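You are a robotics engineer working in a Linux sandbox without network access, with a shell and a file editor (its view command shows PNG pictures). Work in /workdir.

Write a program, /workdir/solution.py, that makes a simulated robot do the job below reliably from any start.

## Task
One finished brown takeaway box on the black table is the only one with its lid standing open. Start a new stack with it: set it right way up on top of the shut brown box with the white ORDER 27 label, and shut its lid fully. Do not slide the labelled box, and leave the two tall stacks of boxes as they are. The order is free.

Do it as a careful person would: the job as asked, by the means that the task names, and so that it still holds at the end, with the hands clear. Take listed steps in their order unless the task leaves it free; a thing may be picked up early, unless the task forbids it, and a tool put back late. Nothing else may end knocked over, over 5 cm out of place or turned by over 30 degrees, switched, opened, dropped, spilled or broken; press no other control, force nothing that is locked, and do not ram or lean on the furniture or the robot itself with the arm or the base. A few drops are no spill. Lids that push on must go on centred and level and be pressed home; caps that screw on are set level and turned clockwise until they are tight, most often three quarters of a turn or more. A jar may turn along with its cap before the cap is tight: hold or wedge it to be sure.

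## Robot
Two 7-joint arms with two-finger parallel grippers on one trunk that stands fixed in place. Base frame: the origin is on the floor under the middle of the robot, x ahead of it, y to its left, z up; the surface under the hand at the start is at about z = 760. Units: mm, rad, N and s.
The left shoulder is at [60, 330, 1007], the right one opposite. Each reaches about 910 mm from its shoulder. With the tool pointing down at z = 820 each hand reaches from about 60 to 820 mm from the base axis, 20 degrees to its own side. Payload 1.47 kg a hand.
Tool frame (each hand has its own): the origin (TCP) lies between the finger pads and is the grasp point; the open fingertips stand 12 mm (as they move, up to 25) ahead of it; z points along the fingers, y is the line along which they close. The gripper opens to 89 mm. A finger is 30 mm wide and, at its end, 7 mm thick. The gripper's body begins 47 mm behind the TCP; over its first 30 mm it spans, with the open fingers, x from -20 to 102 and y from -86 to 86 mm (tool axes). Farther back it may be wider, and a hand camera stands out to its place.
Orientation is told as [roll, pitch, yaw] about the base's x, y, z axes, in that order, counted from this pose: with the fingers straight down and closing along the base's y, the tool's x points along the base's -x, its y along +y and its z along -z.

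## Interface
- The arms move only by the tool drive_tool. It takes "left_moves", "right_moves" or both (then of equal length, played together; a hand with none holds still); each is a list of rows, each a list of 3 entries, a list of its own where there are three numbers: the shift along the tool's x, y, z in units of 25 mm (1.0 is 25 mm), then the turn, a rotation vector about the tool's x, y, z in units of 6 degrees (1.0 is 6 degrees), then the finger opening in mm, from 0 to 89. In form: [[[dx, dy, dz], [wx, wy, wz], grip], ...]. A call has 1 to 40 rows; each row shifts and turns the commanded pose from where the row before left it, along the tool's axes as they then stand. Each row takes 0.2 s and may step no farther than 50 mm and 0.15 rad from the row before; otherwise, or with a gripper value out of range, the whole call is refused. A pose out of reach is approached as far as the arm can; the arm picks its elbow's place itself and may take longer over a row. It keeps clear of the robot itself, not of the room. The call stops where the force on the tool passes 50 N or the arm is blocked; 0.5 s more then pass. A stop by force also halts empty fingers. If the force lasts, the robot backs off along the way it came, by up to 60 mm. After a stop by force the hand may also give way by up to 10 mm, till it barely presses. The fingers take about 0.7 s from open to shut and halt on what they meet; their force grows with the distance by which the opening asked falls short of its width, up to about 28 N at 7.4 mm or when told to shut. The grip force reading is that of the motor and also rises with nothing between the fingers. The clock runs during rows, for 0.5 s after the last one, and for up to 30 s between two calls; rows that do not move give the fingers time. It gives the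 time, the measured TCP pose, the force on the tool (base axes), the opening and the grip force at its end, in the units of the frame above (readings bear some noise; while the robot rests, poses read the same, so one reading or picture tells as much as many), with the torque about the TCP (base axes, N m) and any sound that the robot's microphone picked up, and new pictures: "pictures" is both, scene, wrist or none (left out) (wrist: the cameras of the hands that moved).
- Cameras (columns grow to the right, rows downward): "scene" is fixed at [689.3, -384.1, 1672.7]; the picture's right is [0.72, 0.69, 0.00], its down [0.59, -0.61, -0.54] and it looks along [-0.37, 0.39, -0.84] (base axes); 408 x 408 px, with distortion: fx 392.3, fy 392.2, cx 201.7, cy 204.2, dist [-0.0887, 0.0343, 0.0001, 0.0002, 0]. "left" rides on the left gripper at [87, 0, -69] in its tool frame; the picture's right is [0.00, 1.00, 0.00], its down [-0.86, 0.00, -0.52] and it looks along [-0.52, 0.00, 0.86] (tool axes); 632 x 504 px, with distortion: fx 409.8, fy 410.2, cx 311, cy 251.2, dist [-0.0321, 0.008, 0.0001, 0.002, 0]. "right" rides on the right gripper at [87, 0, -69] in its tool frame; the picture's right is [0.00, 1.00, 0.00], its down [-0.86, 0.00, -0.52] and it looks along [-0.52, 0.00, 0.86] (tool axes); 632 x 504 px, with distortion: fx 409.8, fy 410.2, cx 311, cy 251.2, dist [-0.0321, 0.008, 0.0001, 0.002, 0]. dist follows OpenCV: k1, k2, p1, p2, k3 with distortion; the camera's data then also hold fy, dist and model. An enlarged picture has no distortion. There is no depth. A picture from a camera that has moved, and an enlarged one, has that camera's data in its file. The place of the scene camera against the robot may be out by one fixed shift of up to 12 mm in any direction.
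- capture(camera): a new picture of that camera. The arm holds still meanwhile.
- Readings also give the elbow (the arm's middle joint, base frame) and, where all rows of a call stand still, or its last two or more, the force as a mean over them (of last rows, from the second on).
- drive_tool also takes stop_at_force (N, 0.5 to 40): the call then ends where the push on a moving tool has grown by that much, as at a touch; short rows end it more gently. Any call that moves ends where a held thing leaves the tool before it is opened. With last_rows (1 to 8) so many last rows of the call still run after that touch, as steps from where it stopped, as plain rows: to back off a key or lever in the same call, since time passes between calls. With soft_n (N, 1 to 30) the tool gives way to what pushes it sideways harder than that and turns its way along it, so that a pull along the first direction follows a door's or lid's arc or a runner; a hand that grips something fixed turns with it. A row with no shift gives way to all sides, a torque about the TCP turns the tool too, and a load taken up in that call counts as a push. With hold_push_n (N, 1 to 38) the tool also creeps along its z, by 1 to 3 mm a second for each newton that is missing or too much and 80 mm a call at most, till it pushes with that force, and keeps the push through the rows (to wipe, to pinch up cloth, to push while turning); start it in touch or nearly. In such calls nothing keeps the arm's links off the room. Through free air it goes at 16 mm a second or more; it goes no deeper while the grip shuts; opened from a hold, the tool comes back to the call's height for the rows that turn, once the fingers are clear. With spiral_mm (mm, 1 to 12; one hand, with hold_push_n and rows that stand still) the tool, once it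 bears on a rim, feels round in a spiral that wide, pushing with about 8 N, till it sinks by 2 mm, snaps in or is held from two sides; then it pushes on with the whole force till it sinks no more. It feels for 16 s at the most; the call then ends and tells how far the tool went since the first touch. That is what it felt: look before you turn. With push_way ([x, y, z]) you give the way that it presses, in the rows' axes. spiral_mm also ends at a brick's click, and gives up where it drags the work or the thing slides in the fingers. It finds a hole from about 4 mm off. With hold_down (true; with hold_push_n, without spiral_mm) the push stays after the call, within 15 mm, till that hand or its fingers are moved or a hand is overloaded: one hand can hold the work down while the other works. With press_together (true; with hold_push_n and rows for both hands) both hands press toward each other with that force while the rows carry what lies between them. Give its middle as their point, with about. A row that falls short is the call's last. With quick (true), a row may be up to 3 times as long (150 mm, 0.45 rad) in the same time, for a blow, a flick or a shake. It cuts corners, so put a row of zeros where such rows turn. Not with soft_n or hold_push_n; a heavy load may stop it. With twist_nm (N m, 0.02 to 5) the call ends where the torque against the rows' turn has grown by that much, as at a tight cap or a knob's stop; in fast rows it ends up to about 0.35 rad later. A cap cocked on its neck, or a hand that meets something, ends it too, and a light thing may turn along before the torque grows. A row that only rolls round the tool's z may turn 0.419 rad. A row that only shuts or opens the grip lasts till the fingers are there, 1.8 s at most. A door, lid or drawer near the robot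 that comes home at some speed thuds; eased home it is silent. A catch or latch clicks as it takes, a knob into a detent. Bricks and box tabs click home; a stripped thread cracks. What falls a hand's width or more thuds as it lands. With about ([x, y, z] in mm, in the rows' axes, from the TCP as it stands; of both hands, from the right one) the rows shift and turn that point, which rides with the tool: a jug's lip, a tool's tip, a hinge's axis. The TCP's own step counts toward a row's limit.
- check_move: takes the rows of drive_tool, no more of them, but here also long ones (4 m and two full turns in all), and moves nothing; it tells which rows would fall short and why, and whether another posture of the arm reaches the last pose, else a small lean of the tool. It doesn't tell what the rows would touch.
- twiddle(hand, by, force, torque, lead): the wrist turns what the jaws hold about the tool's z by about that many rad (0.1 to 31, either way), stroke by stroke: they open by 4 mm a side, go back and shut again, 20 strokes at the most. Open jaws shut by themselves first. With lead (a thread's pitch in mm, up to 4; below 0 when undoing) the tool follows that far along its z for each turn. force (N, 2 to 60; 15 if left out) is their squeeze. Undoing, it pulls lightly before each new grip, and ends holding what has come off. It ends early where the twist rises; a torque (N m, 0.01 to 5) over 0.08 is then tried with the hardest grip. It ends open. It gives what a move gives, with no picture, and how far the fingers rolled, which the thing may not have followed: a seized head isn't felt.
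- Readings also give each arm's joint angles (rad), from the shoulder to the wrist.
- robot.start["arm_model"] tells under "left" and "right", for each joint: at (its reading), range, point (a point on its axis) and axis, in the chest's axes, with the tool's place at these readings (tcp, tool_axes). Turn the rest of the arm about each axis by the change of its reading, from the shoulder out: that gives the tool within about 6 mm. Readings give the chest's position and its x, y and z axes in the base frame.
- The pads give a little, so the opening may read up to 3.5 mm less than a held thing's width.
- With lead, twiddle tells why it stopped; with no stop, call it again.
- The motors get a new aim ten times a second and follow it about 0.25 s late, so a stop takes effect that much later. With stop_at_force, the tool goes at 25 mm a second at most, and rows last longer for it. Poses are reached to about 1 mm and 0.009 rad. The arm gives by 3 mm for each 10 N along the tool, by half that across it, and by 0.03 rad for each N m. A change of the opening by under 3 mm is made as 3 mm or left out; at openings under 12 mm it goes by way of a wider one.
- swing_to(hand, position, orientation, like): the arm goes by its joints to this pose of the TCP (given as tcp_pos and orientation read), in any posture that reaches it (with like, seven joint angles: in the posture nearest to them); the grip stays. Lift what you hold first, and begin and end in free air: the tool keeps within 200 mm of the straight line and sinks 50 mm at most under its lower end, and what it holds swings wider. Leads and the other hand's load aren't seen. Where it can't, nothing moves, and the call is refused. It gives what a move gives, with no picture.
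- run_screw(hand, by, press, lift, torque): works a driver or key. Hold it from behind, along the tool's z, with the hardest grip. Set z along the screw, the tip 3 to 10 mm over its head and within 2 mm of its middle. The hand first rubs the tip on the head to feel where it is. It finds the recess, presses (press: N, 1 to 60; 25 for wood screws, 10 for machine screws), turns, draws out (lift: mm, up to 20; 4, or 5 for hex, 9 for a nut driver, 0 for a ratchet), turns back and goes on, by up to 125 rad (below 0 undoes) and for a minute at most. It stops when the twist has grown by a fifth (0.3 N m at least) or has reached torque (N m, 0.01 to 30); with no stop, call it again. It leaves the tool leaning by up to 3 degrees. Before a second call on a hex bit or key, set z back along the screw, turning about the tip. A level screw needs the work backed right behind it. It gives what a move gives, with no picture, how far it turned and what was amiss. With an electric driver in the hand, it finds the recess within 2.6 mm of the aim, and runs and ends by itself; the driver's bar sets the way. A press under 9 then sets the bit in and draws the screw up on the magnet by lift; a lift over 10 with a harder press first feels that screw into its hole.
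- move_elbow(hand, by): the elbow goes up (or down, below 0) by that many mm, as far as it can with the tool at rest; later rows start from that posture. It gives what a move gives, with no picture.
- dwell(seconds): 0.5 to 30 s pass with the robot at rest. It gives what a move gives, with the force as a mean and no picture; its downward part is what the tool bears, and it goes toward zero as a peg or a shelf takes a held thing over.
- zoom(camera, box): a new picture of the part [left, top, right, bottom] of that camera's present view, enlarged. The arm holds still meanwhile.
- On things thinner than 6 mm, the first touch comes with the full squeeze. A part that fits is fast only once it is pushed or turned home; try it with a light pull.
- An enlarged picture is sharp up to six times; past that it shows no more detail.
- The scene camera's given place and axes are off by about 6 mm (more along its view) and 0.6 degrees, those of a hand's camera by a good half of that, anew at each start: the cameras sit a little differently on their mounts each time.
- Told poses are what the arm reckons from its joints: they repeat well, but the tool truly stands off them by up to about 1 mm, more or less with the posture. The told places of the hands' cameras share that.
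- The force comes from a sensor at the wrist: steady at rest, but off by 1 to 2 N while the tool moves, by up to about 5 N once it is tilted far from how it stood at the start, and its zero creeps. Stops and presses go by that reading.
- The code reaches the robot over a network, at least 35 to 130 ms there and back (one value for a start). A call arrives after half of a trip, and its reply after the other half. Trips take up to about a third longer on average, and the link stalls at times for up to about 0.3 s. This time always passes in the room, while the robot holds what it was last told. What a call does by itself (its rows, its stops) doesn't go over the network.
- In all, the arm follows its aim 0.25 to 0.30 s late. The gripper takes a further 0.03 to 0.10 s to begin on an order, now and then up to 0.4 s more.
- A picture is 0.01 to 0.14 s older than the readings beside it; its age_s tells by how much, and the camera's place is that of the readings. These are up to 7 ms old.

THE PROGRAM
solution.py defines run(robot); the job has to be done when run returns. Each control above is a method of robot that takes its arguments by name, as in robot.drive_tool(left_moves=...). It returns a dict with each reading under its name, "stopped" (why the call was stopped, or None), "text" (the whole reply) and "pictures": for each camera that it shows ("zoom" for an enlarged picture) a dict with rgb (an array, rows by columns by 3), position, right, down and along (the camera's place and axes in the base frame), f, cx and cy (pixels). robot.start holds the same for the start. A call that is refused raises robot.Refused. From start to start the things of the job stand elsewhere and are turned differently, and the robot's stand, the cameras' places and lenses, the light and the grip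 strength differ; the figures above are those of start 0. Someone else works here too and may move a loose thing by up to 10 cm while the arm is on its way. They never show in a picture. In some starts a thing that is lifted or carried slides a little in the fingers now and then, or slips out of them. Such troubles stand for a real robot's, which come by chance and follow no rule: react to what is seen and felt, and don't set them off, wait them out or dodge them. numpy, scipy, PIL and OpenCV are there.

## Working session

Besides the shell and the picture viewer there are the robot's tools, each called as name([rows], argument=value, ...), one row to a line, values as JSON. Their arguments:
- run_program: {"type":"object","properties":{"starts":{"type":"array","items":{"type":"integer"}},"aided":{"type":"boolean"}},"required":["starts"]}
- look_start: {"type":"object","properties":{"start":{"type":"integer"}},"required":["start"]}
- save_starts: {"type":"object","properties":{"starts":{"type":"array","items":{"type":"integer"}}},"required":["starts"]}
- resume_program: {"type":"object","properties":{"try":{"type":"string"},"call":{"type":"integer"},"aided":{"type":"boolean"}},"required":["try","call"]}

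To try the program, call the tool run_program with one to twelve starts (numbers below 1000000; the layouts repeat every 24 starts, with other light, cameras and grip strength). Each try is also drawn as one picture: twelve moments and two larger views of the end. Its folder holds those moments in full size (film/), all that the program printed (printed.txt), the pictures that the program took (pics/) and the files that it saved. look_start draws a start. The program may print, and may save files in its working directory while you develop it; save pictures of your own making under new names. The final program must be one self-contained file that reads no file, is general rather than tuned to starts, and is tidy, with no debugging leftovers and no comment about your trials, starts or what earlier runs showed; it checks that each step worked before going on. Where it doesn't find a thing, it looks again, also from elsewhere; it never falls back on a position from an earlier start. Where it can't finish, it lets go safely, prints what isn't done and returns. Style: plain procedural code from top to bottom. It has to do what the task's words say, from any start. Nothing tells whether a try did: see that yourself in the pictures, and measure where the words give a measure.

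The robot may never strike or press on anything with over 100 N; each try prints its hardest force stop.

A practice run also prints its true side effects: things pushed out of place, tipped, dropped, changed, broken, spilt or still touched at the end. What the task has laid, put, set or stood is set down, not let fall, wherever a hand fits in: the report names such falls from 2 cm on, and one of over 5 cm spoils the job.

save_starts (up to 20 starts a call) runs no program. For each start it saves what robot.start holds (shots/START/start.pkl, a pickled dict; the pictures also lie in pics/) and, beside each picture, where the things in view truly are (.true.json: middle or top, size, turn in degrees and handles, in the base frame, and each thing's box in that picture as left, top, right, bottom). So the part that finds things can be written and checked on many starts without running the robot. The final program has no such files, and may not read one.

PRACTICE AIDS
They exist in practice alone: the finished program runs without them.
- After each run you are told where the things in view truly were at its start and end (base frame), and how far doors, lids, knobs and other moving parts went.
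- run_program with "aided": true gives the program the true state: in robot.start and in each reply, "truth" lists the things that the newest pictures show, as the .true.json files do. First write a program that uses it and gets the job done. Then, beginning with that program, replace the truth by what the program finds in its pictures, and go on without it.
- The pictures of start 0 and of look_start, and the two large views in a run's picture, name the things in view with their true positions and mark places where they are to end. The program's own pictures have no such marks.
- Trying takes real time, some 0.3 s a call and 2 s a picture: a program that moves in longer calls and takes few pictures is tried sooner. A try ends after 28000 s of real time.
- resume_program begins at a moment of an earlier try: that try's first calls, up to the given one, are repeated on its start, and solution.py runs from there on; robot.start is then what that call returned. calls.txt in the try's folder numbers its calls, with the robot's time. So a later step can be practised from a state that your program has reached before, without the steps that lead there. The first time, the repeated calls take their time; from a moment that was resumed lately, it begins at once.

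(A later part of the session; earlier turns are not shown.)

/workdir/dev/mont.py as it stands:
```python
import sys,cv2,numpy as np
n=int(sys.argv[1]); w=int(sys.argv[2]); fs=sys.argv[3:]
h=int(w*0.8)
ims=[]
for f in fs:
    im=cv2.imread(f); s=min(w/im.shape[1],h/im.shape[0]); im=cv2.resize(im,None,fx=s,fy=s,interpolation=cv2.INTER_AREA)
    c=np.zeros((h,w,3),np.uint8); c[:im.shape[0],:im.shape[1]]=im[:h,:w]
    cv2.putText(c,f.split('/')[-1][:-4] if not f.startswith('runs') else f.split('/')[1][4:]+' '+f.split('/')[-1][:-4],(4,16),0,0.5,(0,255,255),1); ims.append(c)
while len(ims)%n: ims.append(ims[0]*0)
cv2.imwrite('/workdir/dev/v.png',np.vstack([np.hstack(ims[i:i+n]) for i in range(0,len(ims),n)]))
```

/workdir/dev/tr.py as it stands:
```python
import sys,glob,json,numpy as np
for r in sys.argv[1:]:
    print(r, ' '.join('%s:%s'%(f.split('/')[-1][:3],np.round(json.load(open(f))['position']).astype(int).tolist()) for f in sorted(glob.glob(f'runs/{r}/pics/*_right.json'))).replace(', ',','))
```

run_program(starts=[224,225,226,227,228,229,230,231,232,233,234,235])

```text
start 224: the program ran to its end; ended at 105 s after 75 calls; force stops 0; side effects: none; picture: runs/031_start224/film.png
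truly, at the start (base frame, mm): takeaway box middle [570.0, -131.0, 789.0], turned 90.0 degrees; order box middle [550.0, 230.0, 789.0], turned -90.0 degrees; box lid middle [570.0, 50.0, 874.0], turned to 98.0 degrees (shut 0.0, open 98.0); box lid middle [550.0, 234.0, 808.0], turned to -0.0 degrees (shut 0.0, open 98.0)
truly, at the end (base frame, mm): takeaway box middle [544.0, 236.0, 853.0], turned 89.0 degrees; box lid middle [544.0, 232.0, 872.0], turned to -0.0 degrees (shut 0.0, open 98.0); box lid middle [550.0, 234.0, 808.0], turned to -0.0 degrees (shut 0.0, open 98.0)
truly, parts that move: box lid turns from 0 (shut) to 98 (open) degrees: 98 at the start, 98 to 98 on the way, 98 at the end; box lid turns from 0 (shut) to 98 (open) degrees: -0 at the start, -0 to -0 on the way, -0 at the end; box lid turns from 0 (shut) to 98 (open) degrees: 98 at the start, 98 to 98 on the way, 98 at the end; tray right corner tab turns from 90 (shut) to 0 (open) degrees: -0.1 at the start, -0.1 to -0.1 on the way, -0.1 at the end; tray right corner tab turns from 90 (shut) to 0 (open) degrees: -0 at the start, -0 to -0 on the way, -0 at the end; tray right corner tab turns from 90 (shut) to 0 (open) degrees: -0 at the start, -0 to -0 on the way, -0 at the end; tray right corner tab turns from 90 (shut) to 0 (open) degrees: -0 at the start, -0 to -0 on the way, -0 at the end; tray right corner tab turns from 90 (shut) to 0 (open) degrees: 0.3 at the start, 0.3 to 0.3 on the way, 0.3 at the end
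Done: the box stands on the labelled box with its lid shut.

start 225: the program ran to its end; ended at 82 s after 57 calls; force stops 0; side effects: none; picture: runs/031_start225/film.png
truly, at the start (base frame, mm): takeaway box middle [520.0, -81.0, 789.0], turned 90.0 degrees; box lid middle [520.0, 100.0, 874.0], turned to 98.0 degrees (shut 0.0, open 98.0); box lid middle [500.0, 284.0, 808.0], turned to -0.0 degrees (shut 0.0, open 98.0)
truly, at the end (base frame, mm): takeaway box middle [499.0, 284.0, 853.0], turned 89.0 degrees; box lid middle [499.0, 280.0, 872.0], turned to -0.0 degrees (shut 0.0, open 98.0); box lid middle [500.0, 284.0, 808.0], turned to -0.0 degrees (shut 0.0, open 98.0)
truly, parts that move: box lid turns from 0 (shut) to 98 (open) degrees: 98 at the start, 98 to 98 on the way, 98 at the end; box lid turns from 0 (shut) to 98 (open) degrees: -0 at the start, -0 to -0 on the way, -0 at the end; box lid turns from 0 (shut) to 98 (open) degrees: 98 at the start, 98 to 98 on the way, 98 at the end; tray right corner tab turns from 90 (shut) to 0 (open) degrees: -0.1 at the start, -0.1 to -0.1 on the way, -0.1 at the end; tray right corner tab turns from 90 (shut) to 0 (open) degrees: -0 at the start, -0 to -0 on the way, -0 at the end; tray right corner tab turns from 90 (shut) to 0 (open) degrees: -0 at the start, -0 to -0 on the way, -0 at the end; tray right corner tab turns from 90 (shut) to 0 (open) degrees: 0.3 at the start, 0.3 to 0.3 on the way, 0.3 at the end; tray right corner tab turns from 90 (shut) to 0 (open) degrees: -0 at the start, -0 to -0 on the way, -0 at the end
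Done: the box stands on the labelled box with its lid shut.

start 226: the program ran to its end; ended at 82 s after 57 calls; force stops 0; side effects: none; picture: runs/031_start226/film.png
truly, at the start (base frame, mm): takeaway box middle [570.0, -81.0, 789.0], turned 90.0 degrees; order box middle [550.0, 280.0, 789.0], turned -90.0 degrees; box lid middle [570.0, 100.0, 874.0], turned to 98.0 degrees (shut 0.0, open 98.0); box lid middle [550.0, 284.0, 808.0], turned to -0.0 degrees (shut 0.0, open 98.0)
truly, at the end (base frame, mm): takeaway box middle [548.0, 286.0, 853.0], turned 89.0 degrees; box lid middle [548.0, 282.0, 872.0], turned to -0.0 degrees (shut 0.0, open 98.0); box lid middle [550.0, 284.0, 808.0], turned to -0.0 degrees (shut 0.0, open 98.0)
truly, parts that move: box lid turns from 0 (shut) to 98 (open) degrees: 98 at the start, 98 to 98 on the way, 98 at the end; box lid turns from 0 (shut) to 98 (open) degrees: -0 at the start, -0 to -0 on the way, -0 at the end; box lid turns from 0 (shut) to 98 (open) degrees: 98 at the start, 98 to 98 on the way, 98 at the end; tray right corner tab turns from 90 (shut) to 0 (open) degrees: -0.1 at the start, -0.1 to -0.1 on the way, -0.1 at the end; tray right corner tab turns from 90 (shut) to 0 (open) degrees: -0 at the start, -0 to -0 on the way, -0 at the end; tray right corner tab turns from 90 (shut) to 0 (open) degrees: -0 at the start, -0 to -0 on the way, -0 at the end; tray right corner tab turns from 90 (shut) to 0 (open) degrees: -0 at the start, -0 to -0 on the way, -0 at the end; tray right corner tab turns from 90 (shut) to 0 (open) degrees: 0.3 at the start, 0.3 to 0.3 on the way, 0.3 at the end
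Done: the box stands on the labelled box with its lid shut.

start 227: the program ran to its end; ended at 81 s after 57 calls; force stops 0; side effects: none; picture: runs/031_start227/film.png
truly, at the start (base frame, mm): takeaway box middle [520.0, -131.0, 789.0], turned 90.0 degrees; order box middle [500.0, 230.0, 789.0], turned -90.0 degrees; box lid middle [520.0, 50.0, 874.0], turned to 98.0 degrees (shut 0.0, open 98.0); box lid middle [500.0, 234.0, 808.0], turned to -0.0 degrees (shut 0.0, open 98.0)
truly, at the end (base frame, mm): takeaway box middle [498.0, 235.0, 853.0], turned 89.0 degrees; order box middle [500.0, 230.0, 789.0], turned -90.0 degrees; box lid middle [498.0, 231.0, 872.0], turned to -0.0 degrees (shut 0.0, open 98.0); box lid middle [500.0, 234.0, 808.0], turned to -0.0 degrees (shut 0.0, open 98.0)
truly, parts that move: box lid turns from 0 (shut) to 98 (open) degrees: 98 at the start, 98 to 98 on the way, 98 at the end; box lid turns from 0 (shut) to 98 (open) degrees: -0 at the start, -0 to -0 on the way, -0 at the end; box lid turns from 0 (shut) to 98 (open) degrees: 98 at the start, 98 to 98 on the way, 98 at the end; tray right corner tab turns from 90 (shut) to 0 (open) degrees: -0.1 at the start, -0.1 to -0.1 on the way, -0.1 at the end; tray right corner tab turns from 90 (shut) to 0 (open) degrees: -0 at the start, -0 to -0 on the way, -0 at the end; tray right corner tab turns from 90 (shut) to 0 (open) degrees: -0 at the start, -0 to -0 on the way, -0 at the end; tray right corner tab turns from 90 (shut) to 0 (open) degrees: -0 at the start, -0 to -0 on the way, -0 at the end; tray right corner tab turns from 90 (shut) to 0 (open) degrees: 0.3 at the start, 0.3 to 0.3 on the way, 0.3 at the end
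Done: the box stands on the labelled box with its lid shut.

start 228: the program ran to its end; ended at 87 s after 61 calls; force stops 0; side effects: none; picture: runs/031_start228/film.png
truly, at the start (base frame, mm): takeaway box middle [620.0, -230.0, 789.0], turned 90.0 degrees; order box middle [610.0, 209.0, 789.0], turned -75.0 degrees; box lid middle [620.0, -50.0, 874.0], turned to 98.0 degrees (shut 0.0, open 98.0); box lid middle [609.0, 213.0, 808.0], turned to -0.0 degrees (shut 0.0, open 98.0)
truly, at the end (base frame, mm): takeaway box middle [609.0, 215.0, 853.0], turned 106.0 degrees; order box middle [610.0, 209.0, 789.0], turned -75.0 degrees; box lid middle [610.0, 212.0, 872.0], turned to -0.0 degrees (shut 0.0, open 98.0); box lid middle [554.0, 700.0, 1065.0], turned to -0.0 degrees (shut 0.0, open 98.0); box lid middle [561.0, 715.0, 1130.0], turned to -0.0 degrees (shut 0.0, open 98.0); takeaway box middle [557.0, 715.0, 1111.0], turned -180.0 degrees; takeaway box middle [550.0, 700.0, 1046.0], turned -180.0 degrees; box lid middle [571.0, 697.0, 1001.0], turned to -0.0 degrees (shut 0.0, open 98.0); takeaway box middle [566.0, 697.0, 982.0], turned 176.0 degrees; box lid middle [609.0, 213.0, 808.0], turned to -0.0 degrees (shut 0.0, open 98.0); box lid middle [569.0, 706.0, 936.0], turned to -0.0 degrees (shut 0.0, open 98.0)
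truly, parts that move: box lid turns from 0 (shut) to 98 (open) degrees: 98 at the start, 98 to 98 on the way, 98 at the end; box lid turns from 0 (shut) to 98 (open) degrees: -0 at the start, -0 to -0 on the way, -0 at the end; box lid turns from 0 (shut) to 98 (open) degrees: 98 at the start, 98 to 98 on the way, 98 at the end; tray right corner tab turns from 90 (shut) to 0 (open) degrees: -0.1 at the start, -0.1 to -0.1 on the way, -0.1 at the end; tray right corner tab turns from 90 (shut) to 0 (open) degrees: -0 at the start, -0 to -0 on the way, -0 at the end; tray right corner tab turns from 90 (shut) to 0 (open) degrees: -0 at the start, -0 to -0 on the way, -0 at the end; tray right corner tab turns from 90 (shut) to 0 (open) degrees: 0.3 at the start, 0.3 to 0.3 on the way, 0.3 at the end; tray right corner tab turns from 90 (shut) to 0 (open) degrees: -0 at the start, -0 to -0 on the way, -0 at the end
Done: the box stands on the labelled box with its lid shut.

start 229: the program ran to its end; ended at 88 s after 57 calls; force stops 0; side effects: none; picture: runs/031_start229/film.png
truly, at the start (base frame, mm): takeaway box middle [520.0, -81.0, 789.0], turned 90.0 degrees; box lid middle [520.0, 100.0, 874.0], turned to 98.0 degrees (shut 0.0, open 98.0)
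truly, at the end (base frame, mm): takeaway box middle [499.0, 284.0, 853.0], turned 89.0 degrees; box lid middle [499.0, 280.0, 872.0], turned to -0.0 degrees (shut 0.0, open 98.0); box lid middle [500.0, 284.0, 808.0], turned to -0.0 degrees (shut 0.0, open 98.0)
truly, parts that move: box lid turns from 0 (shut) to 98 (open) degrees: 98 at the start, 98 to 98 on the way, 98 at the end; tray right corner tab turns from 90 (shut) to 0 (open) degrees: -0.1 at the start, -0.1 to -0.1 on the way, -0.1 at the end; tray right corner tab turns from 90 (shut) to 0 (open) degrees: -0 at the start, -0 to -0 on the way, -0 at the end; tray right corner tab turns from 90 (shut) to 0 (open) degrees: -0 at the start, -0 to -0 on the way, -0 at the end; tray right corner tab turns from 90 (shut) to 0 (open) degrees: -0 at the start, -0 to -0 on the way, -0 at the end; tray right corner tab turns from 90 (shut) to 0 (open) degrees: 0.3 at the start, 0.3 to 0.3 on the way, 0.3 at the end; tray right corner tab turns from 90 (shut) to 0 (open) degrees: -0 at the start, -0 to -0 on the way, -0 at the end; tray right corner tab turns from 90 (shut) to 0 (open) degrees: 0.3 at the start, 0.3 to 0.3 on the way, 0.3 at the end
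Done: the box stands on the labelled box with its lid shut.

start 230: the program ran to its end; ended at 83 s after 57 calls; force stops 0; side effects: none; picture: runs/031_start230/film.png
truly, at the start (base frame, mm): takeaway box middle [470.0, -131.0, 789.0], turned 90.0 degrees; box lid middle [470.0, 50.0, 874.0], turned to 98.0 degrees (shut 0.0, open 98.0)
truly, at the end (base frame, mm): takeaway box middle [449.0, 235.0, 853.0], turned 89.0 degrees; box lid middle [449.0, 231.0, 872.0], turned to -0.0 degrees (shut 0.0, open 98.0); box lid middle [450.0, 234.0, 808.0], turned to -0.0 degrees (shut 0.0, open 98.0); box lid middle [405.0, 800.0, 1065.0], turned to -0.0 degrees (shut 0.0, open 98.0)
truly, parts that move: box lid turns from 0 (shut) to 98 (open) degrees: 98 at the start, 98 to 98 on the way, 98 at the end; box lid turns from 0 (shut) to 98 (open) degrees: 98 at the start, 98 to 98 on the way, 98 at the end; box lid turns from 0 (shut) to 98 (open) degrees: -0 at the start, -0 to -0 on the way, -0 at the end; tray right corner tab turns from 90 (shut) to 0 (open) degrees: -0.1 at the start, -0.1 to -0.1 on the way, -0.1 at the end; tray right corner tab turns from 90 (shut) to 0 (open) degrees: -0 at the start, -0 to -0 on the way, -0 at the end; tray right corner tab turns from 90 (shut) to 0 (open) degrees: -0 at the start, -0 to -0 on the way, -0 at the end; tray right corner tab turns from 90 (shut) to 0 (open) degrees: -0 at the start, -0 to -0 on the way, -0 at the end; tray right corner tab turns from 90 (shut) to 0 (open) degrees: 0.3 at the start, 0.3 to 0.3 on the way, 0.3 at the end
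Done: the box stands on the labelled box with its lid shut.

start 231: the program ran to its end; ended at 85 s after 57 calls; force stops 0; side effects: none; picture: runs/031_start231/film.png
truly, at the start (base frame, mm): takeaway box middle [470.0, -180.0, 789.0], turned 90.0 degrees; order box middle [450.0, 181.0, 789.0], turned -90.0 degrees; box lid middle [470.0, 0.0, 874.0], turned to 98.0 degrees (shut 0.0, open 98.0)
truly, at the end (base frame, mm): takeaway box middle [450.0, 183.0, 853.0], turned 89.0 degrees; order box middle [450.0, 180.0, 789.0], turned -90.0 degrees; box lid middle [450.0, 179.0, 872.0], turned to -0.0 degrees (shut 0.0, open 98.0); box lid middle [450.0, 184.0, 808.0], turned to -0.0 degrees (shut 0.0, open 98.0)
truly, parts that move: box lid turns from 0 (shut) to 98 (open) degrees: 98 at the start, 98 to 98 on the way, 98 at the end; box lid turns from 0 (shut) to 98 (open) degrees: 98 at the start, 98 to 98 on the way, 98 at the end; box lid turns from 0 (shut) to 98 (open) degrees: -0 at the start, -0 to -0 on the way, -0 at the end; tray right corner tab turns from 90 (shut) to 0 (open) degrees: -0.1 at the start, -0.1 to -0.1 on the way, -0.1 at the end; tray right corner tab turns from 90 (shut) to 0 (open) degrees: -0 at the start, -0 to -0 on the way, -0 at the end; tray right corner tab turns from 90 (shut) to 0 (open) degrees: -0 at the start, -0 to -0 on the way, -0 at the end; tray right corner tab turns from 90 (shut) to 0 (open) degrees: -0 at the start, -0 to -0 on the way, -0 at the end; tray right corner tab turns from 90 (shut) to 0 (open) degrees: 0.3 at the start, 0.3 to 0.3 on the way, 0.3 at the end
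Done: the box stands on the labelled box with its lid shut.

start 232: the program ran to its end; ended at 85 s after 57 calls; force stops 0; side effects: none; picture: runs/031_start232/film.png
truly, at the start (base frame, mm): takeaway box middle [520.0, -81.0, 789.0], turned 90.0 degrees; box lid middle [520.0, 100.0, 874.0], turned to 98.0 degrees (shut 0.0, open 98.0); box lid middle [500.0, 284.0, 808.0], turned to -0.0 degrees (shut 0.0, open 98.0)
truly, at the end (base frame, mm): takeaway box middle [499.0, 284.0, 853.0], turned 90.0 degrees; box lid middle [499.0, 280.0, 872.0], turned to -0.0 degrees (shut 0.0, open 98.0); box lid middle [500.0, 284.0, 808.0], turned to -0.0 degrees (shut 0.0, open 98.0)
truly, parts that move: box lid turns from 0 (shut) to 98 (open) degrees: 98 at the start, 98 to 98 on the way, 98 at the end; box lid turns from 0 (shut) to 98 (open) degrees: -0 at the start, -0 to -0 on the way, -0 at the end; box lid turns from 0 (shut) to 98 (open) degrees: 98 at the start, 98 to 98 on the way, 98 at the end; tray right corner tab turns from 90 (shut) to 0 (open) degrees: -0.1 at the start, -0.1 to -0.1 on the way, -0.1 at the end; tray right corner tab turns from 90 (shut) to 0 (open) degrees: -0 at the start, -0 to -0 on the way, -0 at the end; tray right corner tab turns from 90 (shut) to 0 (open) degrees: -0 at the start, -0 to -0 on the way, -0 at the end; tray right corner tab turns from 90 (shut) to 0 (open) degrees: -0 at the start, -0 to -0 on the way, -0 at the end; tray right corner tab turns from 90 (shut) to 0 (open) degrees: 0.3 at the start, 0.3 to 0.3 on the way, 0.3 at the end
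Done: the box stands on the labelled box with its lid shut.

start 233: the program ran to its end; ended at 105 s after 76 calls; force stops 0; side effects: none; picture: runs/031_start233/film.png
truly, at the start (base frame, mm): takeaway box middle [570.0, -81.0, 789.0], turned 90.0 degrees; order box middle [505.0, 286.0, 789.0], turned 164.0 degrees; box lid middle [570.0, 100.0, 874.0], turned to 98.0 degrees (shut 0.0, open 98.0)
truly, at the end (base frame, mm): takeaway box middle [508.0, 283.0, 853.0], turned 74.0 degrees; box lid middle [507.0, 280.0, 872.0], turned to -0.0 degrees (shut 0.0, open 98.0); box lid middle [508.0, 285.0, 808.0], turned to -0.0 degrees (shut 0.0, open 98.0)
truly, parts that move: box lid turns from 0 (shut) to 98 (open) degrees: 98 at the start, 98 to 98 on the way, 98 at the end; box lid turns from 0 (shut) to 98 (open) degrees: 98 at the start, 98 to 98 on the way, 98 at the end; box lid turns from 0 (shut) to 98 (open) degrees: -0 at the start, -0 to -0 on the way, -0 at the end; tray right corner tab turns from 90 (shut) to 0 (open) degrees: -0.1 at the start, -0.1 to -0.1 on the way, -0.1 at the end; tray right corner tab turns from 90 (shut) to 0 (open) degrees: -0 at the start, -0 to -0 on the way, -0 at the end; tray right corner tab turns from 90 (shut) to 0 (open) degrees: -0 at the start, -0 to -0 on the way, -0 at the end; tray right corner tab turns from 90 (shut) to 0 (open) degrees: -0 at the start, -0 to -0 on the way, -0 at the end; tray right corner tab turns from 90 (shut) to 0 (open) degrees: 0.3 at the start, 0.3 to 0.3 on the way, 0.3 at the end
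Done: the box stands on the labelled box with its lid shut.

start 234: the program ran to its end; ended at 84 s after 57 calls; force stops 0; side effects: none; picture: runs/031_start234/film.png
truly, at the start (base frame, mm): takeaway box middle [470.0, -181.0, 789.0], turned 90.0 degrees; box lid middle [470.0, 0.0, 874.0], turned to 98.0 degrees (shut 0.0, open 98.0); sleeve of 6 oz foam cups middle [659.0, -478.0, 975.0], turned -90.0 degrees; cardboard scrap middle [381.0, -460.0, 761.0], turned -90.0 degrees; cardboard disc middle [456.0, -436.0, 761.0], turned -90.0 degrees; cardboard disc middle [440.0, -446.0, 761.0], turned -90.0 degrees; cardboard scrap middle [472.0, -432.0, 761.0], turned -90.0 degrees; cardboard disc middle [468.0, -450.0, 761.0], turned -90.0 degrees; kitchen roll pack middle [800.0, 200.0, 1260.0], turned -90.0 degrees; box lid middle [450.0, 184.0, 808.0], turned to -0.0 degrees (shut 0.0, open 98.0); rubber ball middle [525.0, -475.0, 782.0], turned -138.0 degrees; sleeve of 6 oz foam cups middle [727.0, -449.0, 945.0], turned -90.0 degrees; phone middle [562.0, -412.0, 765.0], turned -83.0 degrees
truly, at the end (base frame, mm): takeaway box middle [449.0, 183.0, 853.0], turned 89.0 degrees; box lid middle [449.0, 179.0, 872.0], turned to -0.0 degrees (shut 0.0, open 98.0); box lid middle [450.0, 184.0, 808.0], turned to -0.0 degrees (shut 0.0, open 98.0)
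truly, parts that move: box lid turns from 0 (shut) to 98 (open) degrees: 98 at the start, 98 to 98 on the way, 98 at the end; box lid turns from 0 (shut) to 98 (open) degrees: -0 at the start, -0 to -0 on the way, -0 at the end; box lid turns from 0 (shut) to 98 (open) degrees: 98 at the start, 98 to 98 on the way, 98 at the end; tray right corner tab turns from 90 (shut) to 0 (open) degrees: -0.1 at the start, -0.1 to -0.1 on the way, -0.1 at the end; tray right corner tab turns from 90 (shut) to 0 (open) degrees: -0 at the start, -0 to -0 on the way, -0 at the end; tray right corner tab turns from 90 (shut) to 0 (open) degrees: -0 at the start, -0 to -0 on the way, -0 at the end; tray right corner tab turns from 90 (shut) to 0 (open) degrees: -0 at the start, -0 to -0 on the way, -0 at the end; tray right corner tab turns from 90 (shut) to 0 (open) degrees: 0.3 at the start, 0.3 to 0.3 on the way, 0.3 at the end
Done: the box stands on the labelled box with its lid shut.

start 235: the program ran to its end; ended at 84 s after 57 calls; force stops 0; side effects: none; picture: runs/031_start235/film.png
truly, at the start (base frame, mm): takeaway box middle [570.0, -181.0, 789.0], turned 90.0 degrees; box lid middle [570.0, 0.0, 874.0], turned to 98.0 degrees (shut 0.0, open 98.0)
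truly, at the end (base frame, mm): takeaway box middle [550.0, 186.0, 853.0], turned 90.0 degrees; box lid middle [550.0, 182.0, 872.0], turned to -0.0 degrees (shut 0.0, open 98.0); box lid middle [550.0, 184.0, 808.0], turned to -0.0 degrees (shut 0.0, open 98.0); box lid middle [504.0, 750.0, 1065.0], turned to -0.0 degrees (shut 0.0, open 98.0)
truly, parts that move: box lid turns from 0 (shut) to 98 (open) degrees: 98 at the start, 98 to 98 on the way, 98 at the end; tray right corner tab turns from 90 (shut) to 0 (open) degrees: -0.1 at the start, -0.1 to -0.1 on the way, -0.1 at the end; tray right corner tab turns from 90 (shut) to 0 (open) degrees: -0 at the start, -0 to -0 on the way, -0 at the end; tray right corner tab turns from 90 (shut) to 0 (open) degrees: -0 at the start, -0 to -0 on the way, -0 at the end; tray right corner tab turns from 90 (shut) to 0 (open) degrees: -0 at the start, -0 to -0 on the way, -0 at the end; tray right corner tab turns from 90 (shut) to 0 (open) degrees: 0.3 at the start, 0.3 to 0.3 on the way, 0.3 at the end; tray right corner tab turns from 90 (shut) to 0 (open) degrees: 0.3 at the start, 0.3 to 0.3 on the way, 0.3 at the end; tray right corner tab turns from 90 (shut) to 0 (open) degrees: 0.3 at the start, 0.3 to 0.3 on the way, 0.3 at the end
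Done: the box stands on the labelled box with its lid shut.
```

```bash
cd /workdir; python dev/tr.py 031_start224 031_start233
```

```text
031_start224 000:[270,-161,1285] 002:[270,-161,1285] 008:[459,-159,1168] 012:[456,-119,993] 015:[456,-79,947] 019:[459,-159,1168] 024:[259,-190,1300] 030:[365,-96,1167] 033:[377,-58,993] 037:[392,-22,948] 040:[407,15,902] 044:[407,15,902] 048:[407,16,999] 053:[390,99,1000] 059:[416,214,1001] 064:[439,326,1003] 078:[295,-31,1254] 083:[295,-31,1254] 092:[295,-31,1254]
031_start233 000:[275,-150,1230] 002:[275,-150,1230] 008:[464,-111,1167] 012:[462,-67,992] 015:[462,-112,1168] 020:[261,-189,1300] 026:[376,-101,1167] 029:[389,-60,992] 033:[405,-25,948] 037:[420,12,903] 040:[422,12,903] 045:[422,12,999] 050:[414,104,998] 055:[420,203,1000] 060:[428,302,1002] 065:[433,402,1000] 079:[254,28,1254] 083:[254,28,1254] 093:[254,28,1254]
```

run_program(starts=[236,237,238,239,240,241,242,243,244,245,246,247])

```text
start 236: the program ran to its end; ended at 104 s after 78 calls; force stops 0; side effects: none; picture: runs/032_start236/film.png
truly, at the start (base frame, mm): takeaway box middle [470.0, -80.0, 789.0], turned 90.0 degrees; box lid middle [470.0, 100.0, 874.0], turned to 98.0 degrees (shut 0.0, open 98.0); box lid middle [450.0, 284.0, 808.0], turned to -0.0 degrees (shut 0.0, open 98.0); sleeve of 6 oz foam cups middle [659.0, -378.0, 975.0], turned -90.0 degrees; cardboard disc middle [457.0, -336.0, 761.0], turned -90.0 degrees; cardboard scrap middle [381.0, -360.0, 761.0], turned -90.0 degrees; cardboard disc middle [440.0, -346.0, 761.0], turned -90.0 degrees; cardboard scrap middle [472.0, -332.0, 761.0], turned -90.0 degrees; cardboard disc middle [468.0, -350.0, 761.0], turned -90.0 degrees
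truly, at the end (base frame, mm): takeaway box middle [448.0, 282.0, 853.0], turned 89.0 degrees; box lid middle [448.0, 279.0, 872.0], turned to -0.0 degrees (shut 0.0, open 98.0); box lid middle [450.0, 284.0, 808.0], turned to -0.0 degrees (shut 0.0, open 98.0)
truly, parts that move: box lid turns from 0 (shut) to 98 (open) degrees: 98 at the start, 98 to 98 on the way, 98 at the end; box lid turns from 0 (shut) to 98 (open) degrees: -0 at the start, -0 to -0 on the way, -0 at the end; box lid turns from 0 (shut) to 98 (open) degrees: 98 at the start, 98 to 98 on the way, 98 at the end; tray right corner tab turns from 90 (shut) to 0 (open) degrees: -0.1 at the start, -0.1 to -0.1 on the way, -0.1 at the end; tray right corner tab turns from 90 (shut) to 0 (open) degrees: -0 at the start, -0 to -0 on the way, -0 at the end; tray right corner tab turns from 90 (shut) to 0 (open) degrees: -0 at the start, -0 to -0 on the way, -0 at the end; tray right corner tab turns from 90 (shut) to 0 (open) degrees: -0 at the start, -0 to -0 on the way, -0 at the end; tray right corner tab turns from 90 (shut) to 0 (open) degrees: 0.3 at the start, 0.3 to 0.3 on the way, 0.3 at the end
Done: the box stands on the labelled box with its lid shut.

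start 237: the program ran to its end; ended at 81 s after 57 calls; force stops 0; side effects: none; picture: runs/032_start237/film.png
truly, at the start (base frame, mm): takeaway box middle [570.0, -181.0, 789.0], turned 90.0 degrees; order box middle [550.0, 180.0, 789.0], turned -90.0 degrees; box lid middle [570.0, 0.0, 874.0], turned to 98.0 degrees (shut 0.0, open 98.0); box lid middle [550.0, 184.0, 808.0], turned to -0.0 degrees (shut 0.0, open 98.0)
truly, at the end (base frame, mm): takeaway box middle [550.0, 184.0, 853.0], turned 89.0 degrees; order box middle [550.0, 180.0, 789.0], turned -90.0 degrees; box lid middle [550.0, 180.0, 872.0], turned to -0.0 degrees (shut 0.0, open 98.0); box lid middle [550.0, 184.0, 808.0], turned to -0.0 degrees (shut 0.0, open 98.0)
truly, parts that move: box lid turns from 0 (shut) to 98 (open) degrees: 98 at the start, 98 to 98 on the way, 98 at the end; box lid turns from 0 (shut) to 98 (open) degrees: -0 at the start, -0 to -0 on the way, -0 at the end; box lid turns from 0 (shut) to 98 (open) degrees: 98 at the start, 98 to 98 on the way, 98 at the end; tray right corner tab turns from 90 (shut) to 0 (open) degrees: -0.1 at the start, -0.1 to -0.1 on the way, -0.1 at the end; tray right corner tab turns from 90 (shut) to 0 (open) degrees: -0 at the start, -0 to -0 on the way, -0 at the end; tray right corner tab turns from 90 (shut) to 0 (open) degrees: -0 at the start, -0 to -0 on the way, -0 at the end; tray right corner tab turns from 90 (shut) to 0 (open) degrees: 0.3 at the start, 0.3 to 0.3 on the way, 0.3 at the end; tray right corner tab turns from 90 (shut) to 0 (open) degrees: -0 at the start, -0 to -0 on the way, -0 at the end
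Done: the box stands on the labelled box with its lid shut.

start 238: the program ran to its end; ended at 107 s after 72 calls; force stops 0; side effects: none; picture: runs/032_start238/film.png
truly, at the start (base frame, mm): takeaway box middle [520.0, -181.0, 789.0], turned 90.0 degrees; box lid middle [520.0, 0.0, 874.0], turned to 98.0 degrees (shut 0.0, open 98.0); box lid middle [500.0, 184.0, 808.0], turned to -0.0 degrees (shut 0.0, open 98.0)
truly, at the end (base frame, mm): takeaway box middle [499.0, 186.0, 853.0], turned 90.0 degrees; box lid middle [499.0, 182.0, 872.0], turned to -0.0 degrees (shut 0.0, open 98.0); box lid middle [500.0, 184.0, 808.0], turned to -0.0 degrees (shut 0.0, open 98.0)
truly, parts that move: box lid turns from 0 (shut) to 98 (open) degrees: 98 at the start, 98 to 98 on the way, 98 at the end; box lid turns from 0 (shut) to 98 (open) degrees: -0 at the start, -0 to -0 on the way, -0 at the end; box lid turns from 0 (shut) to 98 (open) degrees: 98 at the start, 97.9 to 98 on the way, 98 at the end; tray right corner tab turns from 90 (shut) to 0 (open) degrees: -0.1 at the start, -0.1 to -0.1 on the way, -0.1 at the end; tray right corner tab turns from 90 (shut) to 0 (open) degrees: -0 at the start, -0 to -0 on the way, -0 at the end; tray right corner tab turns from 90 (shut) to 0 (open) degrees: -0 at the start, -0 to -0 on the way, -0 at the end; tray right corner tab turns from 90 (shut) to 0 (open) degrees: -0 at the start, -0 to -0 on the way, -0 at the end; tray right corner tab turns from 90 (shut) to 0 (open) degrees: 0.3 at the start, 0.3 to 0.3 on the way, 0.3 at the end
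Done: the box stands on the labelled box with its lid shut.

start 239: the program ran to its end; ended at 84 s after 57 calls; force stops 0; side effects: none; picture: runs/032_start239/film.png
truly, at the start (base frame, mm): takeaway box middle [570.0, -181.0, 789.0], turned 90.0 degrees; box lid middle [570.0, 0.0, 874.0], turned to 98.0 degrees (shut 0.0, open 98.0)
truly, at the end (base frame, mm): takeaway box middle [550.0, 185.0, 853.0], turned 90.0 degrees; box lid middle [550.0, 181.0, 872.0], turned to -0.0 degrees (shut 0.0, open 98.0); box lid middle [550.0, 184.0, 808.0], turned to -0.0 degrees (shut 0.0, open 98.0)
truly, parts that move: box lid turns from 0 (shut) to 98 (open) degrees: 98 at the start, 98 to 98 on the way, 98 at the end; tray right corner tab turns from 90 (shut) to 0 (open) degrees: -0.1 at the start, -0.1 to -0.1 on the way, -0.1 at the end; tray right corner tab turns from 90 (shut) to 0 (open) degrees: -0 at the start, -0 to -0 on the way, -0 at the end; tray right corner tab turns from 90 (shut) to 0 (open) degrees: -0 at the start, -0 to -0 on the way, -0 at the end; tray right corner tab turns from 90 (shut) to 0 (open) degrees: -0 at the start, -0 to -0 on the way, -0 at the end; tray right corner tab turns from 90 (shut) to 0 (open) degrees: 0.3 at the start, 0.3 to 0.3 on the way, 0.3 at the end; tray right corner tab turns from 90 (shut) to 0 (open) degrees: 0.3 at the start, 0.3 to 0.3 on the way, 0.3 at the end; tray right corner tab turns from 90 (shut) to 0 (open) degrees: 0.3 at the start, 0.3 to 0.3 on the way, 0.3 at the end
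Done: the box stands on the labelled box with its lid shut.

start 240: the program ran to its end; ended at 101 s after 75 calls; force stops 0; side effects: none; picture: runs/032_start240/film.png
truly, at the start (base frame, mm): takeaway box middle [470.0, -131.0, 789.0], turned 90.0 degrees; box lid middle [470.0, 50.0, 874.0], turned to 98.0 degrees (shut 0.0, open 98.0); box lid middle [450.0, 234.0, 808.0], turned to -0.0 degrees (shut 0.0, open 98.0)
truly, at the end (base frame, mm): takeaway box middle [450.0, 234.0, 853.0], turned 90.0 degrees; box lid middle [450.0, 230.0, 872.0], turned to -0.0 degrees (shut 0.0, open 98.0); box lid middle [450.0, 234.0, 808.0], turned to -0.0 degrees (shut 0.0, open 98.0); box lid middle [405.0, 800.0, 1065.0], turned to -0.0 degrees (shut 0.0, open 98.0)
truly, parts that move: box lid turns from 0 (shut) to 98 (open) degrees: 98 at the start, 98 to 98 on the way, 98 at the end; box lid turns from 0 (shut) to 98 (open) degrees: -0 at the start, -0 to -0 on the way, -0 at the end; box lid turns from 0 (shut) to 98 (open) degrees: 98 at the start, 98 to 98 on the way, 98 at the end; tray right corner tab turns from 90 (shut) to 0 (open) degrees: -0.1 at the start, -0.1 to -0.1 on the way, -0.1 at the end; tray right corner tab turns from 90 (shut) to 0 (open) degrees: -0 at the start, -0 to -0 on the way, -0 at the end; tray right corner tab turns from 90 (shut) to 0 (open) degrees: -0 at the start, -0 to -0 on the way, -0 at the end; tray right corner tab turns from 90 (shut) to 0 (open) degrees: 0.3 at the start, 0.3 to 0.3 on the way, 0.3 at the end; tray right corner tab turns from 90 (shut) to 0 (open) degrees: -0 at the start, -0 to -0 on the way, -0 at the end
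Done: the box stands on the labelled box with its lid shut.

start 241: the program ran to its end; ended at 80 s after 57 calls; force stops 0; side effects: none; picture: runs/032_start241/film.png
truly, at the start (base frame, mm): takeaway box middle [570.0, -181.0, 789.0], turned 90.0 degrees; order box middle [550.0, 180.0, 789.0], turned -90.0 degrees; box lid middle [570.0, 0.0, 874.0], turned to 98.0 degrees (shut 0.0, open 98.0); box lid middle [550.0, 184.0, 808.0], turned to -0.0 degrees (shut 0.0, open 98.0)
truly, at the end (base frame, mm): takeaway box middle [550.0, 186.0, 853.0], turned 90.0 degrees; box lid middle [550.0, 182.0, 872.0], turned to -0.0 degrees (shut 0.0, open 98.0); box lid middle [550.0, 184.0, 808.0], turned to -0.0 degrees (shut 0.0, open 98.0)
truly, parts that move: box lid turns from 0 (shut) to 98 (open) degrees: 98 at the start, 98 to 98 on the way, 98 at the end; box lid turns from 0 (shut) to 98 (open) degrees: -0 at the start, -0 to -0 on the way, -0 at the end; box lid turns from 0 (shut) to 98 (open) degrees: 98 at the start, 98 to 98 on the way, 98 at the end; tray right corner tab turns from 90 (shut) to 0 (open) degrees: -0.1 at the start, -0.1 to -0.1 on the way, -0.1 at the end; tray right corner tab turns from 90 (shut) to 0 (open) degrees: -0 at the start, -0 to -0 on the way, -0 at the end; tray right corner tab turns from 90 (shut) to 0 (open) degrees: -0 at the start, -0 to -0 on the way, -0 at the end; tray right corner tab turns from 90 (shut) to 0 (open) degrees: -0 at the start, -0 to -0 on the way, -0 at the end; tray right corner tab turns from 90 (shut) to 0 (open) degrees: 0.3 at the start, 0.3 to 0.3 on the way, 0.3 at the end
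Done: the box stands on the labelled box with its lid shut.

start 242: the program ran to its end; ended at 96 s after 71 calls; force stops 0; side effects: none; picture: runs/032_start242/film.png
truly, at the start (base frame, mm): takeaway box middle [520.0, -81.0, 789.0], turned 90.0 degrees; box lid middle [520.0, 100.0, 874.0], turned to 98.0 degrees (shut 0.0, open 98.0)
truly, at the end (base frame, mm): takeaway box middle [523.0, 251.0, 853.0], turned 87.0 degrees; order box middle [523.0, 256.0, 789.0], turned 87.0 degrees; box lid middle [523.0, 247.0, 872.0], turned to -0.0 degrees (shut 0.0, open 98.0); box lid middle [523.0, 253.0, 808.0], turned to -0.0 degrees (shut 0.0, open 98.0)
truly, parts that move: box lid turns from 0 (shut) to 98 (open) degrees: 98 at the start, 98 to 98 on the way, 98 at the end; box lid turns from 0 (shut) to 98 (open) degrees: 98 at the start, 98 to 98 on the way, 98 at the end; box lid turns from 0 (shut) to 98 (open) degrees: -0 at the start, -0 to -0 on the way, -0 at the end; tray right corner tab turns from 90 (shut) to 0 (open) degrees: -0.1 at the start, -0.1 to -0.1 on the way, -0.1 at the end; tray right corner tab turns from 90 (shut) to 0 (open) degrees: -0 at the start, -0 to -0 on the way, -0 at the end; tray right corner tab turns from 90 (shut) to 0 (open) degrees: -0 at the start, -0 to -0 on the way, -0 at the end; tray right corner tab turns from 90 (shut) to 0 (open) degrees: 0.3 at the start, 0.3 to 0.3 on the way, 0.3 at the end; tray right corner tab turns from 90 (shut) to 0 (open) degrees: -0 at the start, -0 to -0 on the way, -0 at the end
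Done: the box stands on the labelled box with its lid shut.

start 243: the program ran to its end; ended at 84 s after 57 calls; force stops 0; side effects: none; picture: runs/032_start243/film.png
truly, at the start (base frame, mm): takeaway box middle [570.0, -131.0, 789.0], turned 90.0 degrees; box lid middle [570.0, 50.0, 874.0], turned to 98.0 degrees (shut 0.0, open 98.0)
truly, at the end (base frame, mm): takeaway box middle [549.0, 232.0, 853.0], turned 89.0 degrees; box lid middle [549.0, 228.0, 872.0], turned to -0.0 degrees (shut 0.0, open 98.0); box lid middle [550.0, 234.0, 808.0], turned to -0.0 degrees (shut 0.0, open 98.0)
truly, parts that move: box lid turns from 0 (shut) to 98 (open) degrees: 98 at the start, 98 to 98 on the way, 98 at the end; tray right corner tab turns from 90 (shut) to 0 (open) degrees: -0.1 at the start, -0.1 to -0.1 on the way, -0.1 at the end; tray right corner tab turns from 90 (shut) to 0 (open) degrees: -0 at the start, -0 to -0 on the way, -0 at the end; tray right corner tab turns from 90 (shut) to 0 (open) degrees: -0 at the start, -0 to -0 on the way, -0 at the end; tray right corner tab turns from 90 (shut) to 0 (open) degrees: -0 at the start, -0 to -0 on the way, -0 at the end; tray right corner tab turns from 90 (shut) to 0 (open) degrees: 0.3 at the start, 0.3 to 0.3 on the way, 0.3 at the end; tray right corner tab turns from 90 (shut) to 0 (open) degrees: -0 at the start, -0 to -0 on the way, -0 at the end; tray right corner tab turns from 90 (shut) to 0 (open) degrees: 0.3 at the start, 0.3 to 0.3 on the way, 0.3 at the end
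Done: the box stands on the labelled box with its lid shut.

start 244: the program ran to its end; ended at 83 s after 57 calls; force stops 0; side effects: none; picture: runs/032_start244/film.png
truly, at the start (base frame, mm): takeaway box middle [520.0, -181.0, 789.0], turned 90.0 degrees; box lid middle [520.0, 0.0, 874.0], turned to 98.0 degrees (shut 0.0, open 98.0)
truly, at the end (base frame, mm): takeaway box middle [499.0, 183.0, 853.0], turned 89.0 degrees; box lid middle [499.0, 179.0, 872.0], turned to -0.0 degrees (shut 0.0, open 98.0); box lid middle [500.0, 184.0, 808.0], turned to -0.0 degrees (shut 0.0, open 98.0)
truly, parts that move: box lid turns from 0 (shut) to 98 (open) degrees: 98 at the start, 98 to 98 on the way, 98 at the end; tray right corner tab turns from 90 (shut) to 0 (open) degrees: -0.1 at the start, -0.1 to -0.1 on the way, -0.1 at the end; tray right corner tab turns from 90 (shut) to 0 (open) degrees: -0 at the start, -0 to -0 on the way, -0 at the end; tray right corner tab turns from 90 (shut) to 0 (open) degrees: -0 at the start, -0 to -0 on the way, -0 at the end; tray right corner tab turns from 90 (shut) to 0 (open) degrees: 0.3 at the start, 0.3 to 0.3 on the way, 0.3 at the end; tray right corner tab turns from 90 (shut) to 0 (open) degrees: -0 at the start, -0 to -0 on the way, -0 at the end; tray right corner tab turns from 90 (shut) to 0 (open) degrees: 0.3 at the start, 0.3 to 0.3 on the way, 0.3 at the end; box lid turns from 0 (shut) to 98 (open) degrees: 98 at the start, 98 to 98 on the way, 98 at the end
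Done: the box stands on the labelled box with its lid shut.

start 245: the program ran to its end; ended at 89 s after 57 calls; force stops 0; side effects: none; picture: runs/032_start245/film.png
truly, at the start (base frame, mm): takeaway box middle [520.0, -81.0, 789.0], turned 90.0 degrees; box lid middle [520.0, 100.0, 874.0], turned to 98.0 degrees (shut 0.0, open 98.0); box lid middle [500.0, 284.0, 808.0], turned to -0.0 degrees (shut 0.0, open 98.0)
truly, at the end (base frame, mm): takeaway box middle [500.0, 284.0, 853.0], turned 90.0 degrees; box lid middle [500.0, 280.0, 872.0], turned to -0.0 degrees (shut 0.0, open 98.0); box lid middle [500.0, 284.0, 808.0], turned to -0.0 degrees (shut 0.0, open 98.0); box lid middle [455.0, 850.0, 1065.0], turned to -0.0 degrees (shut 0.0, open 98.0)
truly, parts that move: box lid turns from 0 (shut) to 98 (open) degrees: 98 at the start, 98 to 98 on the way, 98 at the end; box lid turns from 0 (shut) to 98 (open) degrees: -0 at the start, -0 to -0 on the way, -0 at the end; box lid turns from 0 (shut) to 98 (open) degrees: 98 at the start, 98 to 98 on the way, 98 at the end; tray right corner tab turns from 90 (shut) to 0 (open) degrees: -0.1 at the start, -0.1 to -0.1 on the way, -0.1 at the end; tray right corner tab turns from 90 (shut) to 0 (open) degrees: -0 at the start, -0 to -0 on the way, -0 at the end; tray right corner tab turns from 90 (shut) to 0 (open) degrees: -0 at the start, -0 to -0 on the way, -0 at the end; tray right corner tab turns from 90 (shut) to 0 (open) degrees: -0 at the start, -0 to -0 on the way, -0 at the end; tray right corner tab turns from 90 (shut) to 0 (open) degrees: 0.3 at the start, 0.3 to 0.3 on the way, 0.3 at the end
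Done: the box stands on the labelled box with its lid shut.

start 246: the program ran to its end; ended at 81 s after 57 calls; force stops 0; side effects: none; picture: runs/032_start246/film.png
truly, at the start (base frame, mm): takeaway box middle [570.0, -131.0, 789.0], turned 90.0 degrees; order box middle [550.0, 230.0, 789.0], turned -90.0 degrees; box lid middle [570.0, 50.0, 874.0], turned to 98.0 degrees (shut 0.0, open 98.0); box lid middle [550.0, 234.0, 808.0], turned to -0.0 degrees (shut 0.0, open 98.0)
truly, at the end (base frame, mm): takeaway box middle [549.0, 237.0, 853.0], turned 89.0 degrees; box lid middle [549.0, 233.0, 872.0], turned to -0.0 degrees (shut 0.0, open 98.0); box lid middle [550.0, 234.0, 808.0], turned to -0.0 degrees (shut 0.0, open 98.0); box lid middle [505.0, 800.0, 1065.0], turned to -0.0 degrees (shut 0.0, open 98.0)
truly, parts that move: box lid turns from 0 (shut) to 98 (open) degrees: 98 at the start, 98 to 98 on the way, 98 at the end; box lid turns from 0 (shut) to 98 (open) degrees: -0 at the start, -0 to -0 on the way, -0 at the end; box lid turns from 0 (shut) to 98 (open) degrees: 98 at the start, 98 to 98 on the way, 98 at the end; tray right corner tab turns from 90 (shut) to 0 (open) degrees: -0.1 at the start, -0.1 to -0.1 on the way, -0.1 at the end; tray right corner tab turns from 90 (shut) to 0 (open) degrees: -0 at the start, -0 to -0 on the way, -0 at the end; tray right corner tab turns from 90 (shut) to 0 (open) degrees: -0 at the start, -0 to -0 on the way, -0 at the end; tray right corner tab turns from 90 (shut) to 0 (open) degrees: -0 at the start, -0 to -0 on the way, -0 at the end; tray right corner tab turns from 90 (shut) to 0 (open) degrees: 0.3 at the start, 0.3 to 0.3 on the way, 0.3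 at the end
Done: the box stands on the labelled box with its lid shut.

start 247: the program ran to its end; ended at 102 s after 75 calls; force stops 0; side effects: none; picture: runs/032_start247/film.png
truly, at the start (base frame, mm): takeaway box middle [470.0, -131.0, 789.0], turned 90.0 degrees; box lid middle [470.0, 50.0, 874.0], turned to 98.0 degrees (shut 0.0, open 98.0)
truly, at the end (base frame, mm): takeaway box middle [450.0, 237.0, 853.0], turned 89.0 degrees; box lid middle [449.0, 233.0, 872.0], turned to -0.0 degrees (shut 0.0, open 98.0); box lid middle [450.0, 237.0, 808.0], turned to -0.0 degrees (shut 0.0, open 98.0)
truly, parts that move: box lid turns from 0 (shut) to 98 (open) degrees: 98 at the start, 98 to 98 on the way, 98 at the end; tray right corner tab turns from 90 (shut) to 0 (open) degrees: -0.1 at the start, -0.1 to -0.1 on the way, -0.1 at the end; tray right corner tab turns from 90 (shut) to 0 (open) degrees: -0 at the start, -0 to -0 on the way, -0 at the end; tray right corner tab turns from 90 (shut) to 0 (open) degrees: -0 at the start, -0 to -0 on the way, -0 at the end; tray right corner tab turns from 90 (shut) to 0 (open) degrees: 0.3 at the start, 0.3 to 0.3 on the way, 0.3 at the end; tray right corner tab turns from 90 (shut) to 0 (open) degrees: -0 at the start, -0 to -0 on the way, -0 at the end; tray right corner tab turns from 90 (shut) to 0 (open) degrees: 0.3 at the start, 0.3 to 0.3 on the way, 0.3 at the end; tray right corner tab turns from 90 (shut) to 0 (open) degrees: -0 at the start, -0 to -0 on the way, -0 at the end
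Done: the box stands on the labelled box with its lid shut.
```

```bash
cd /workdir; python dev/tr.py 032_start236 032_start238 032_start240 032_start242 032_start247 | cut -c1-330; cat runs/032_start247/calls.txt | sed -n 8,36p | cut -d' ' -f1,2,4 | tr '\n' ';'; L() { ls runs/$1/pics/*_left.png | sed -n "$2"; }; python dev/mont.py 7 215 $(L 031_start224 '2p;6p') $(L 031_start233 '2p;5p') $(L 032_start236 '2p;6p;7p') $(L 032_start238 '2p;5p') $(L 032_start240 '2p;6p') $(L 032_start242 '2p;6p;7p') $(L 032_start247 '2,8p')
```

```text
032_start236 000:[284,-127,1206] 002:[284,-127,1206] 008:[363,-108,1168] 012:[362,-70,992] 015:[364,-32,948] 019:[363,-107,1168] 024:[381,-173,1168] 028:[379,-134,993] 031:[376,-94,948] 035:[375,-56,903] 038:[375,-56,903] 043:[375,-56,1000] 046:[376,-70,1007] 051:[374,46,1006] 056:[365,149,1008] 061:[353,247,1011] 066:[344,355,1
032_start238 000:[252,-196,1236] 002:[252,-196,1236] 008:[415,-210,1168] 012:[412,-172,992] 015:[413,-209,1168] 020:[260,-191,1300] 026:[325,-190,1168] 030:[335,-152,993] 033:[350,-117,948] 037:[362,-80,903] 040:[362,-80,903] 045:[362,-79,998] 050:[348,16,1000] 055:[373,144,1000] 060:[394,271,1000] 074:[248,-83,1253] 079:[248,-8
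032_start240 000:[241,-214,1302] 002:[241,-214,1302] 008:[368,-162,1168] 011:[366,-118,992] 015:[366,-77,948] 018:[367,-161,1168] 023:[260,-191,1301] 029:[311,-113,1168] 033:[317,-69,992] 036:[328,-29,948] 040:[338,10,903] 043:[338,9,903] 048:[338,8,1000] 053:[325,100,1000] 058:[332,212,998] 063:[344,328,1000] 077:[201,-29,1252]
032_start242 000:[276,-148,1228] 002:[276,-148,1228] 008:[412,-112,1167] 011:[412,-66,992] 015:[412,-27,949] 018:[412,-113,1168] 024:[447,-180,1168] 027:[441,-141,992] 031:[436,-102,948] 034:[431,-64,904] 037:[431,-64,904] 042:[432,-64,999] 048:[441,86,999] 053:[433,217,998] 058:[422,344,999] 072:[272,-14,1253] 077:[273,-14,1253
032_start247 000:[262,-179,1264] 002:[262,-179,1264] 008:[365,-160,1167] 011:[365,-118,992] 015:[366,-78,949] 018:[367,-161,1168] 023:[261,-191,1300] 029:[277,-82,1168] 033:[292,-44,992] 036:[308,-9,949] 040:[319,28,902] 043:[319,28,902] 048:[320,28,1000] 053:[305,107,1000] 058:[324,216,1000] 063:[346,328,999] 077:[201,-28,1253]
8 10.2 drive_tool;9 10.3 capture;10 10.4 capture;11 11.9 drive_tool;12 12.1 capture;13 12.2 capture;14 15.5 drive_tool;15 15.6 capture;16 15.7 capture;17 18.6 drive_tool;18 21.6 drive_tool;19 21.7 capture;20 21.9 capture;21 26.1 drive_tool;22 27.8 drive_tool;23 28.8 move_elbow;24 28.9 capture;25 29.1 capture;26 31.0 drive_tool;27 31.1 capture;28 31.2 capture;29 32.7 drive_tool;30 32.8 capture;31 33.0 capture;32 36.2 drive_tool;33 36.3 capture;34 36.5 capture;35 38.2 drive_tool;36 38.3 capture;
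```

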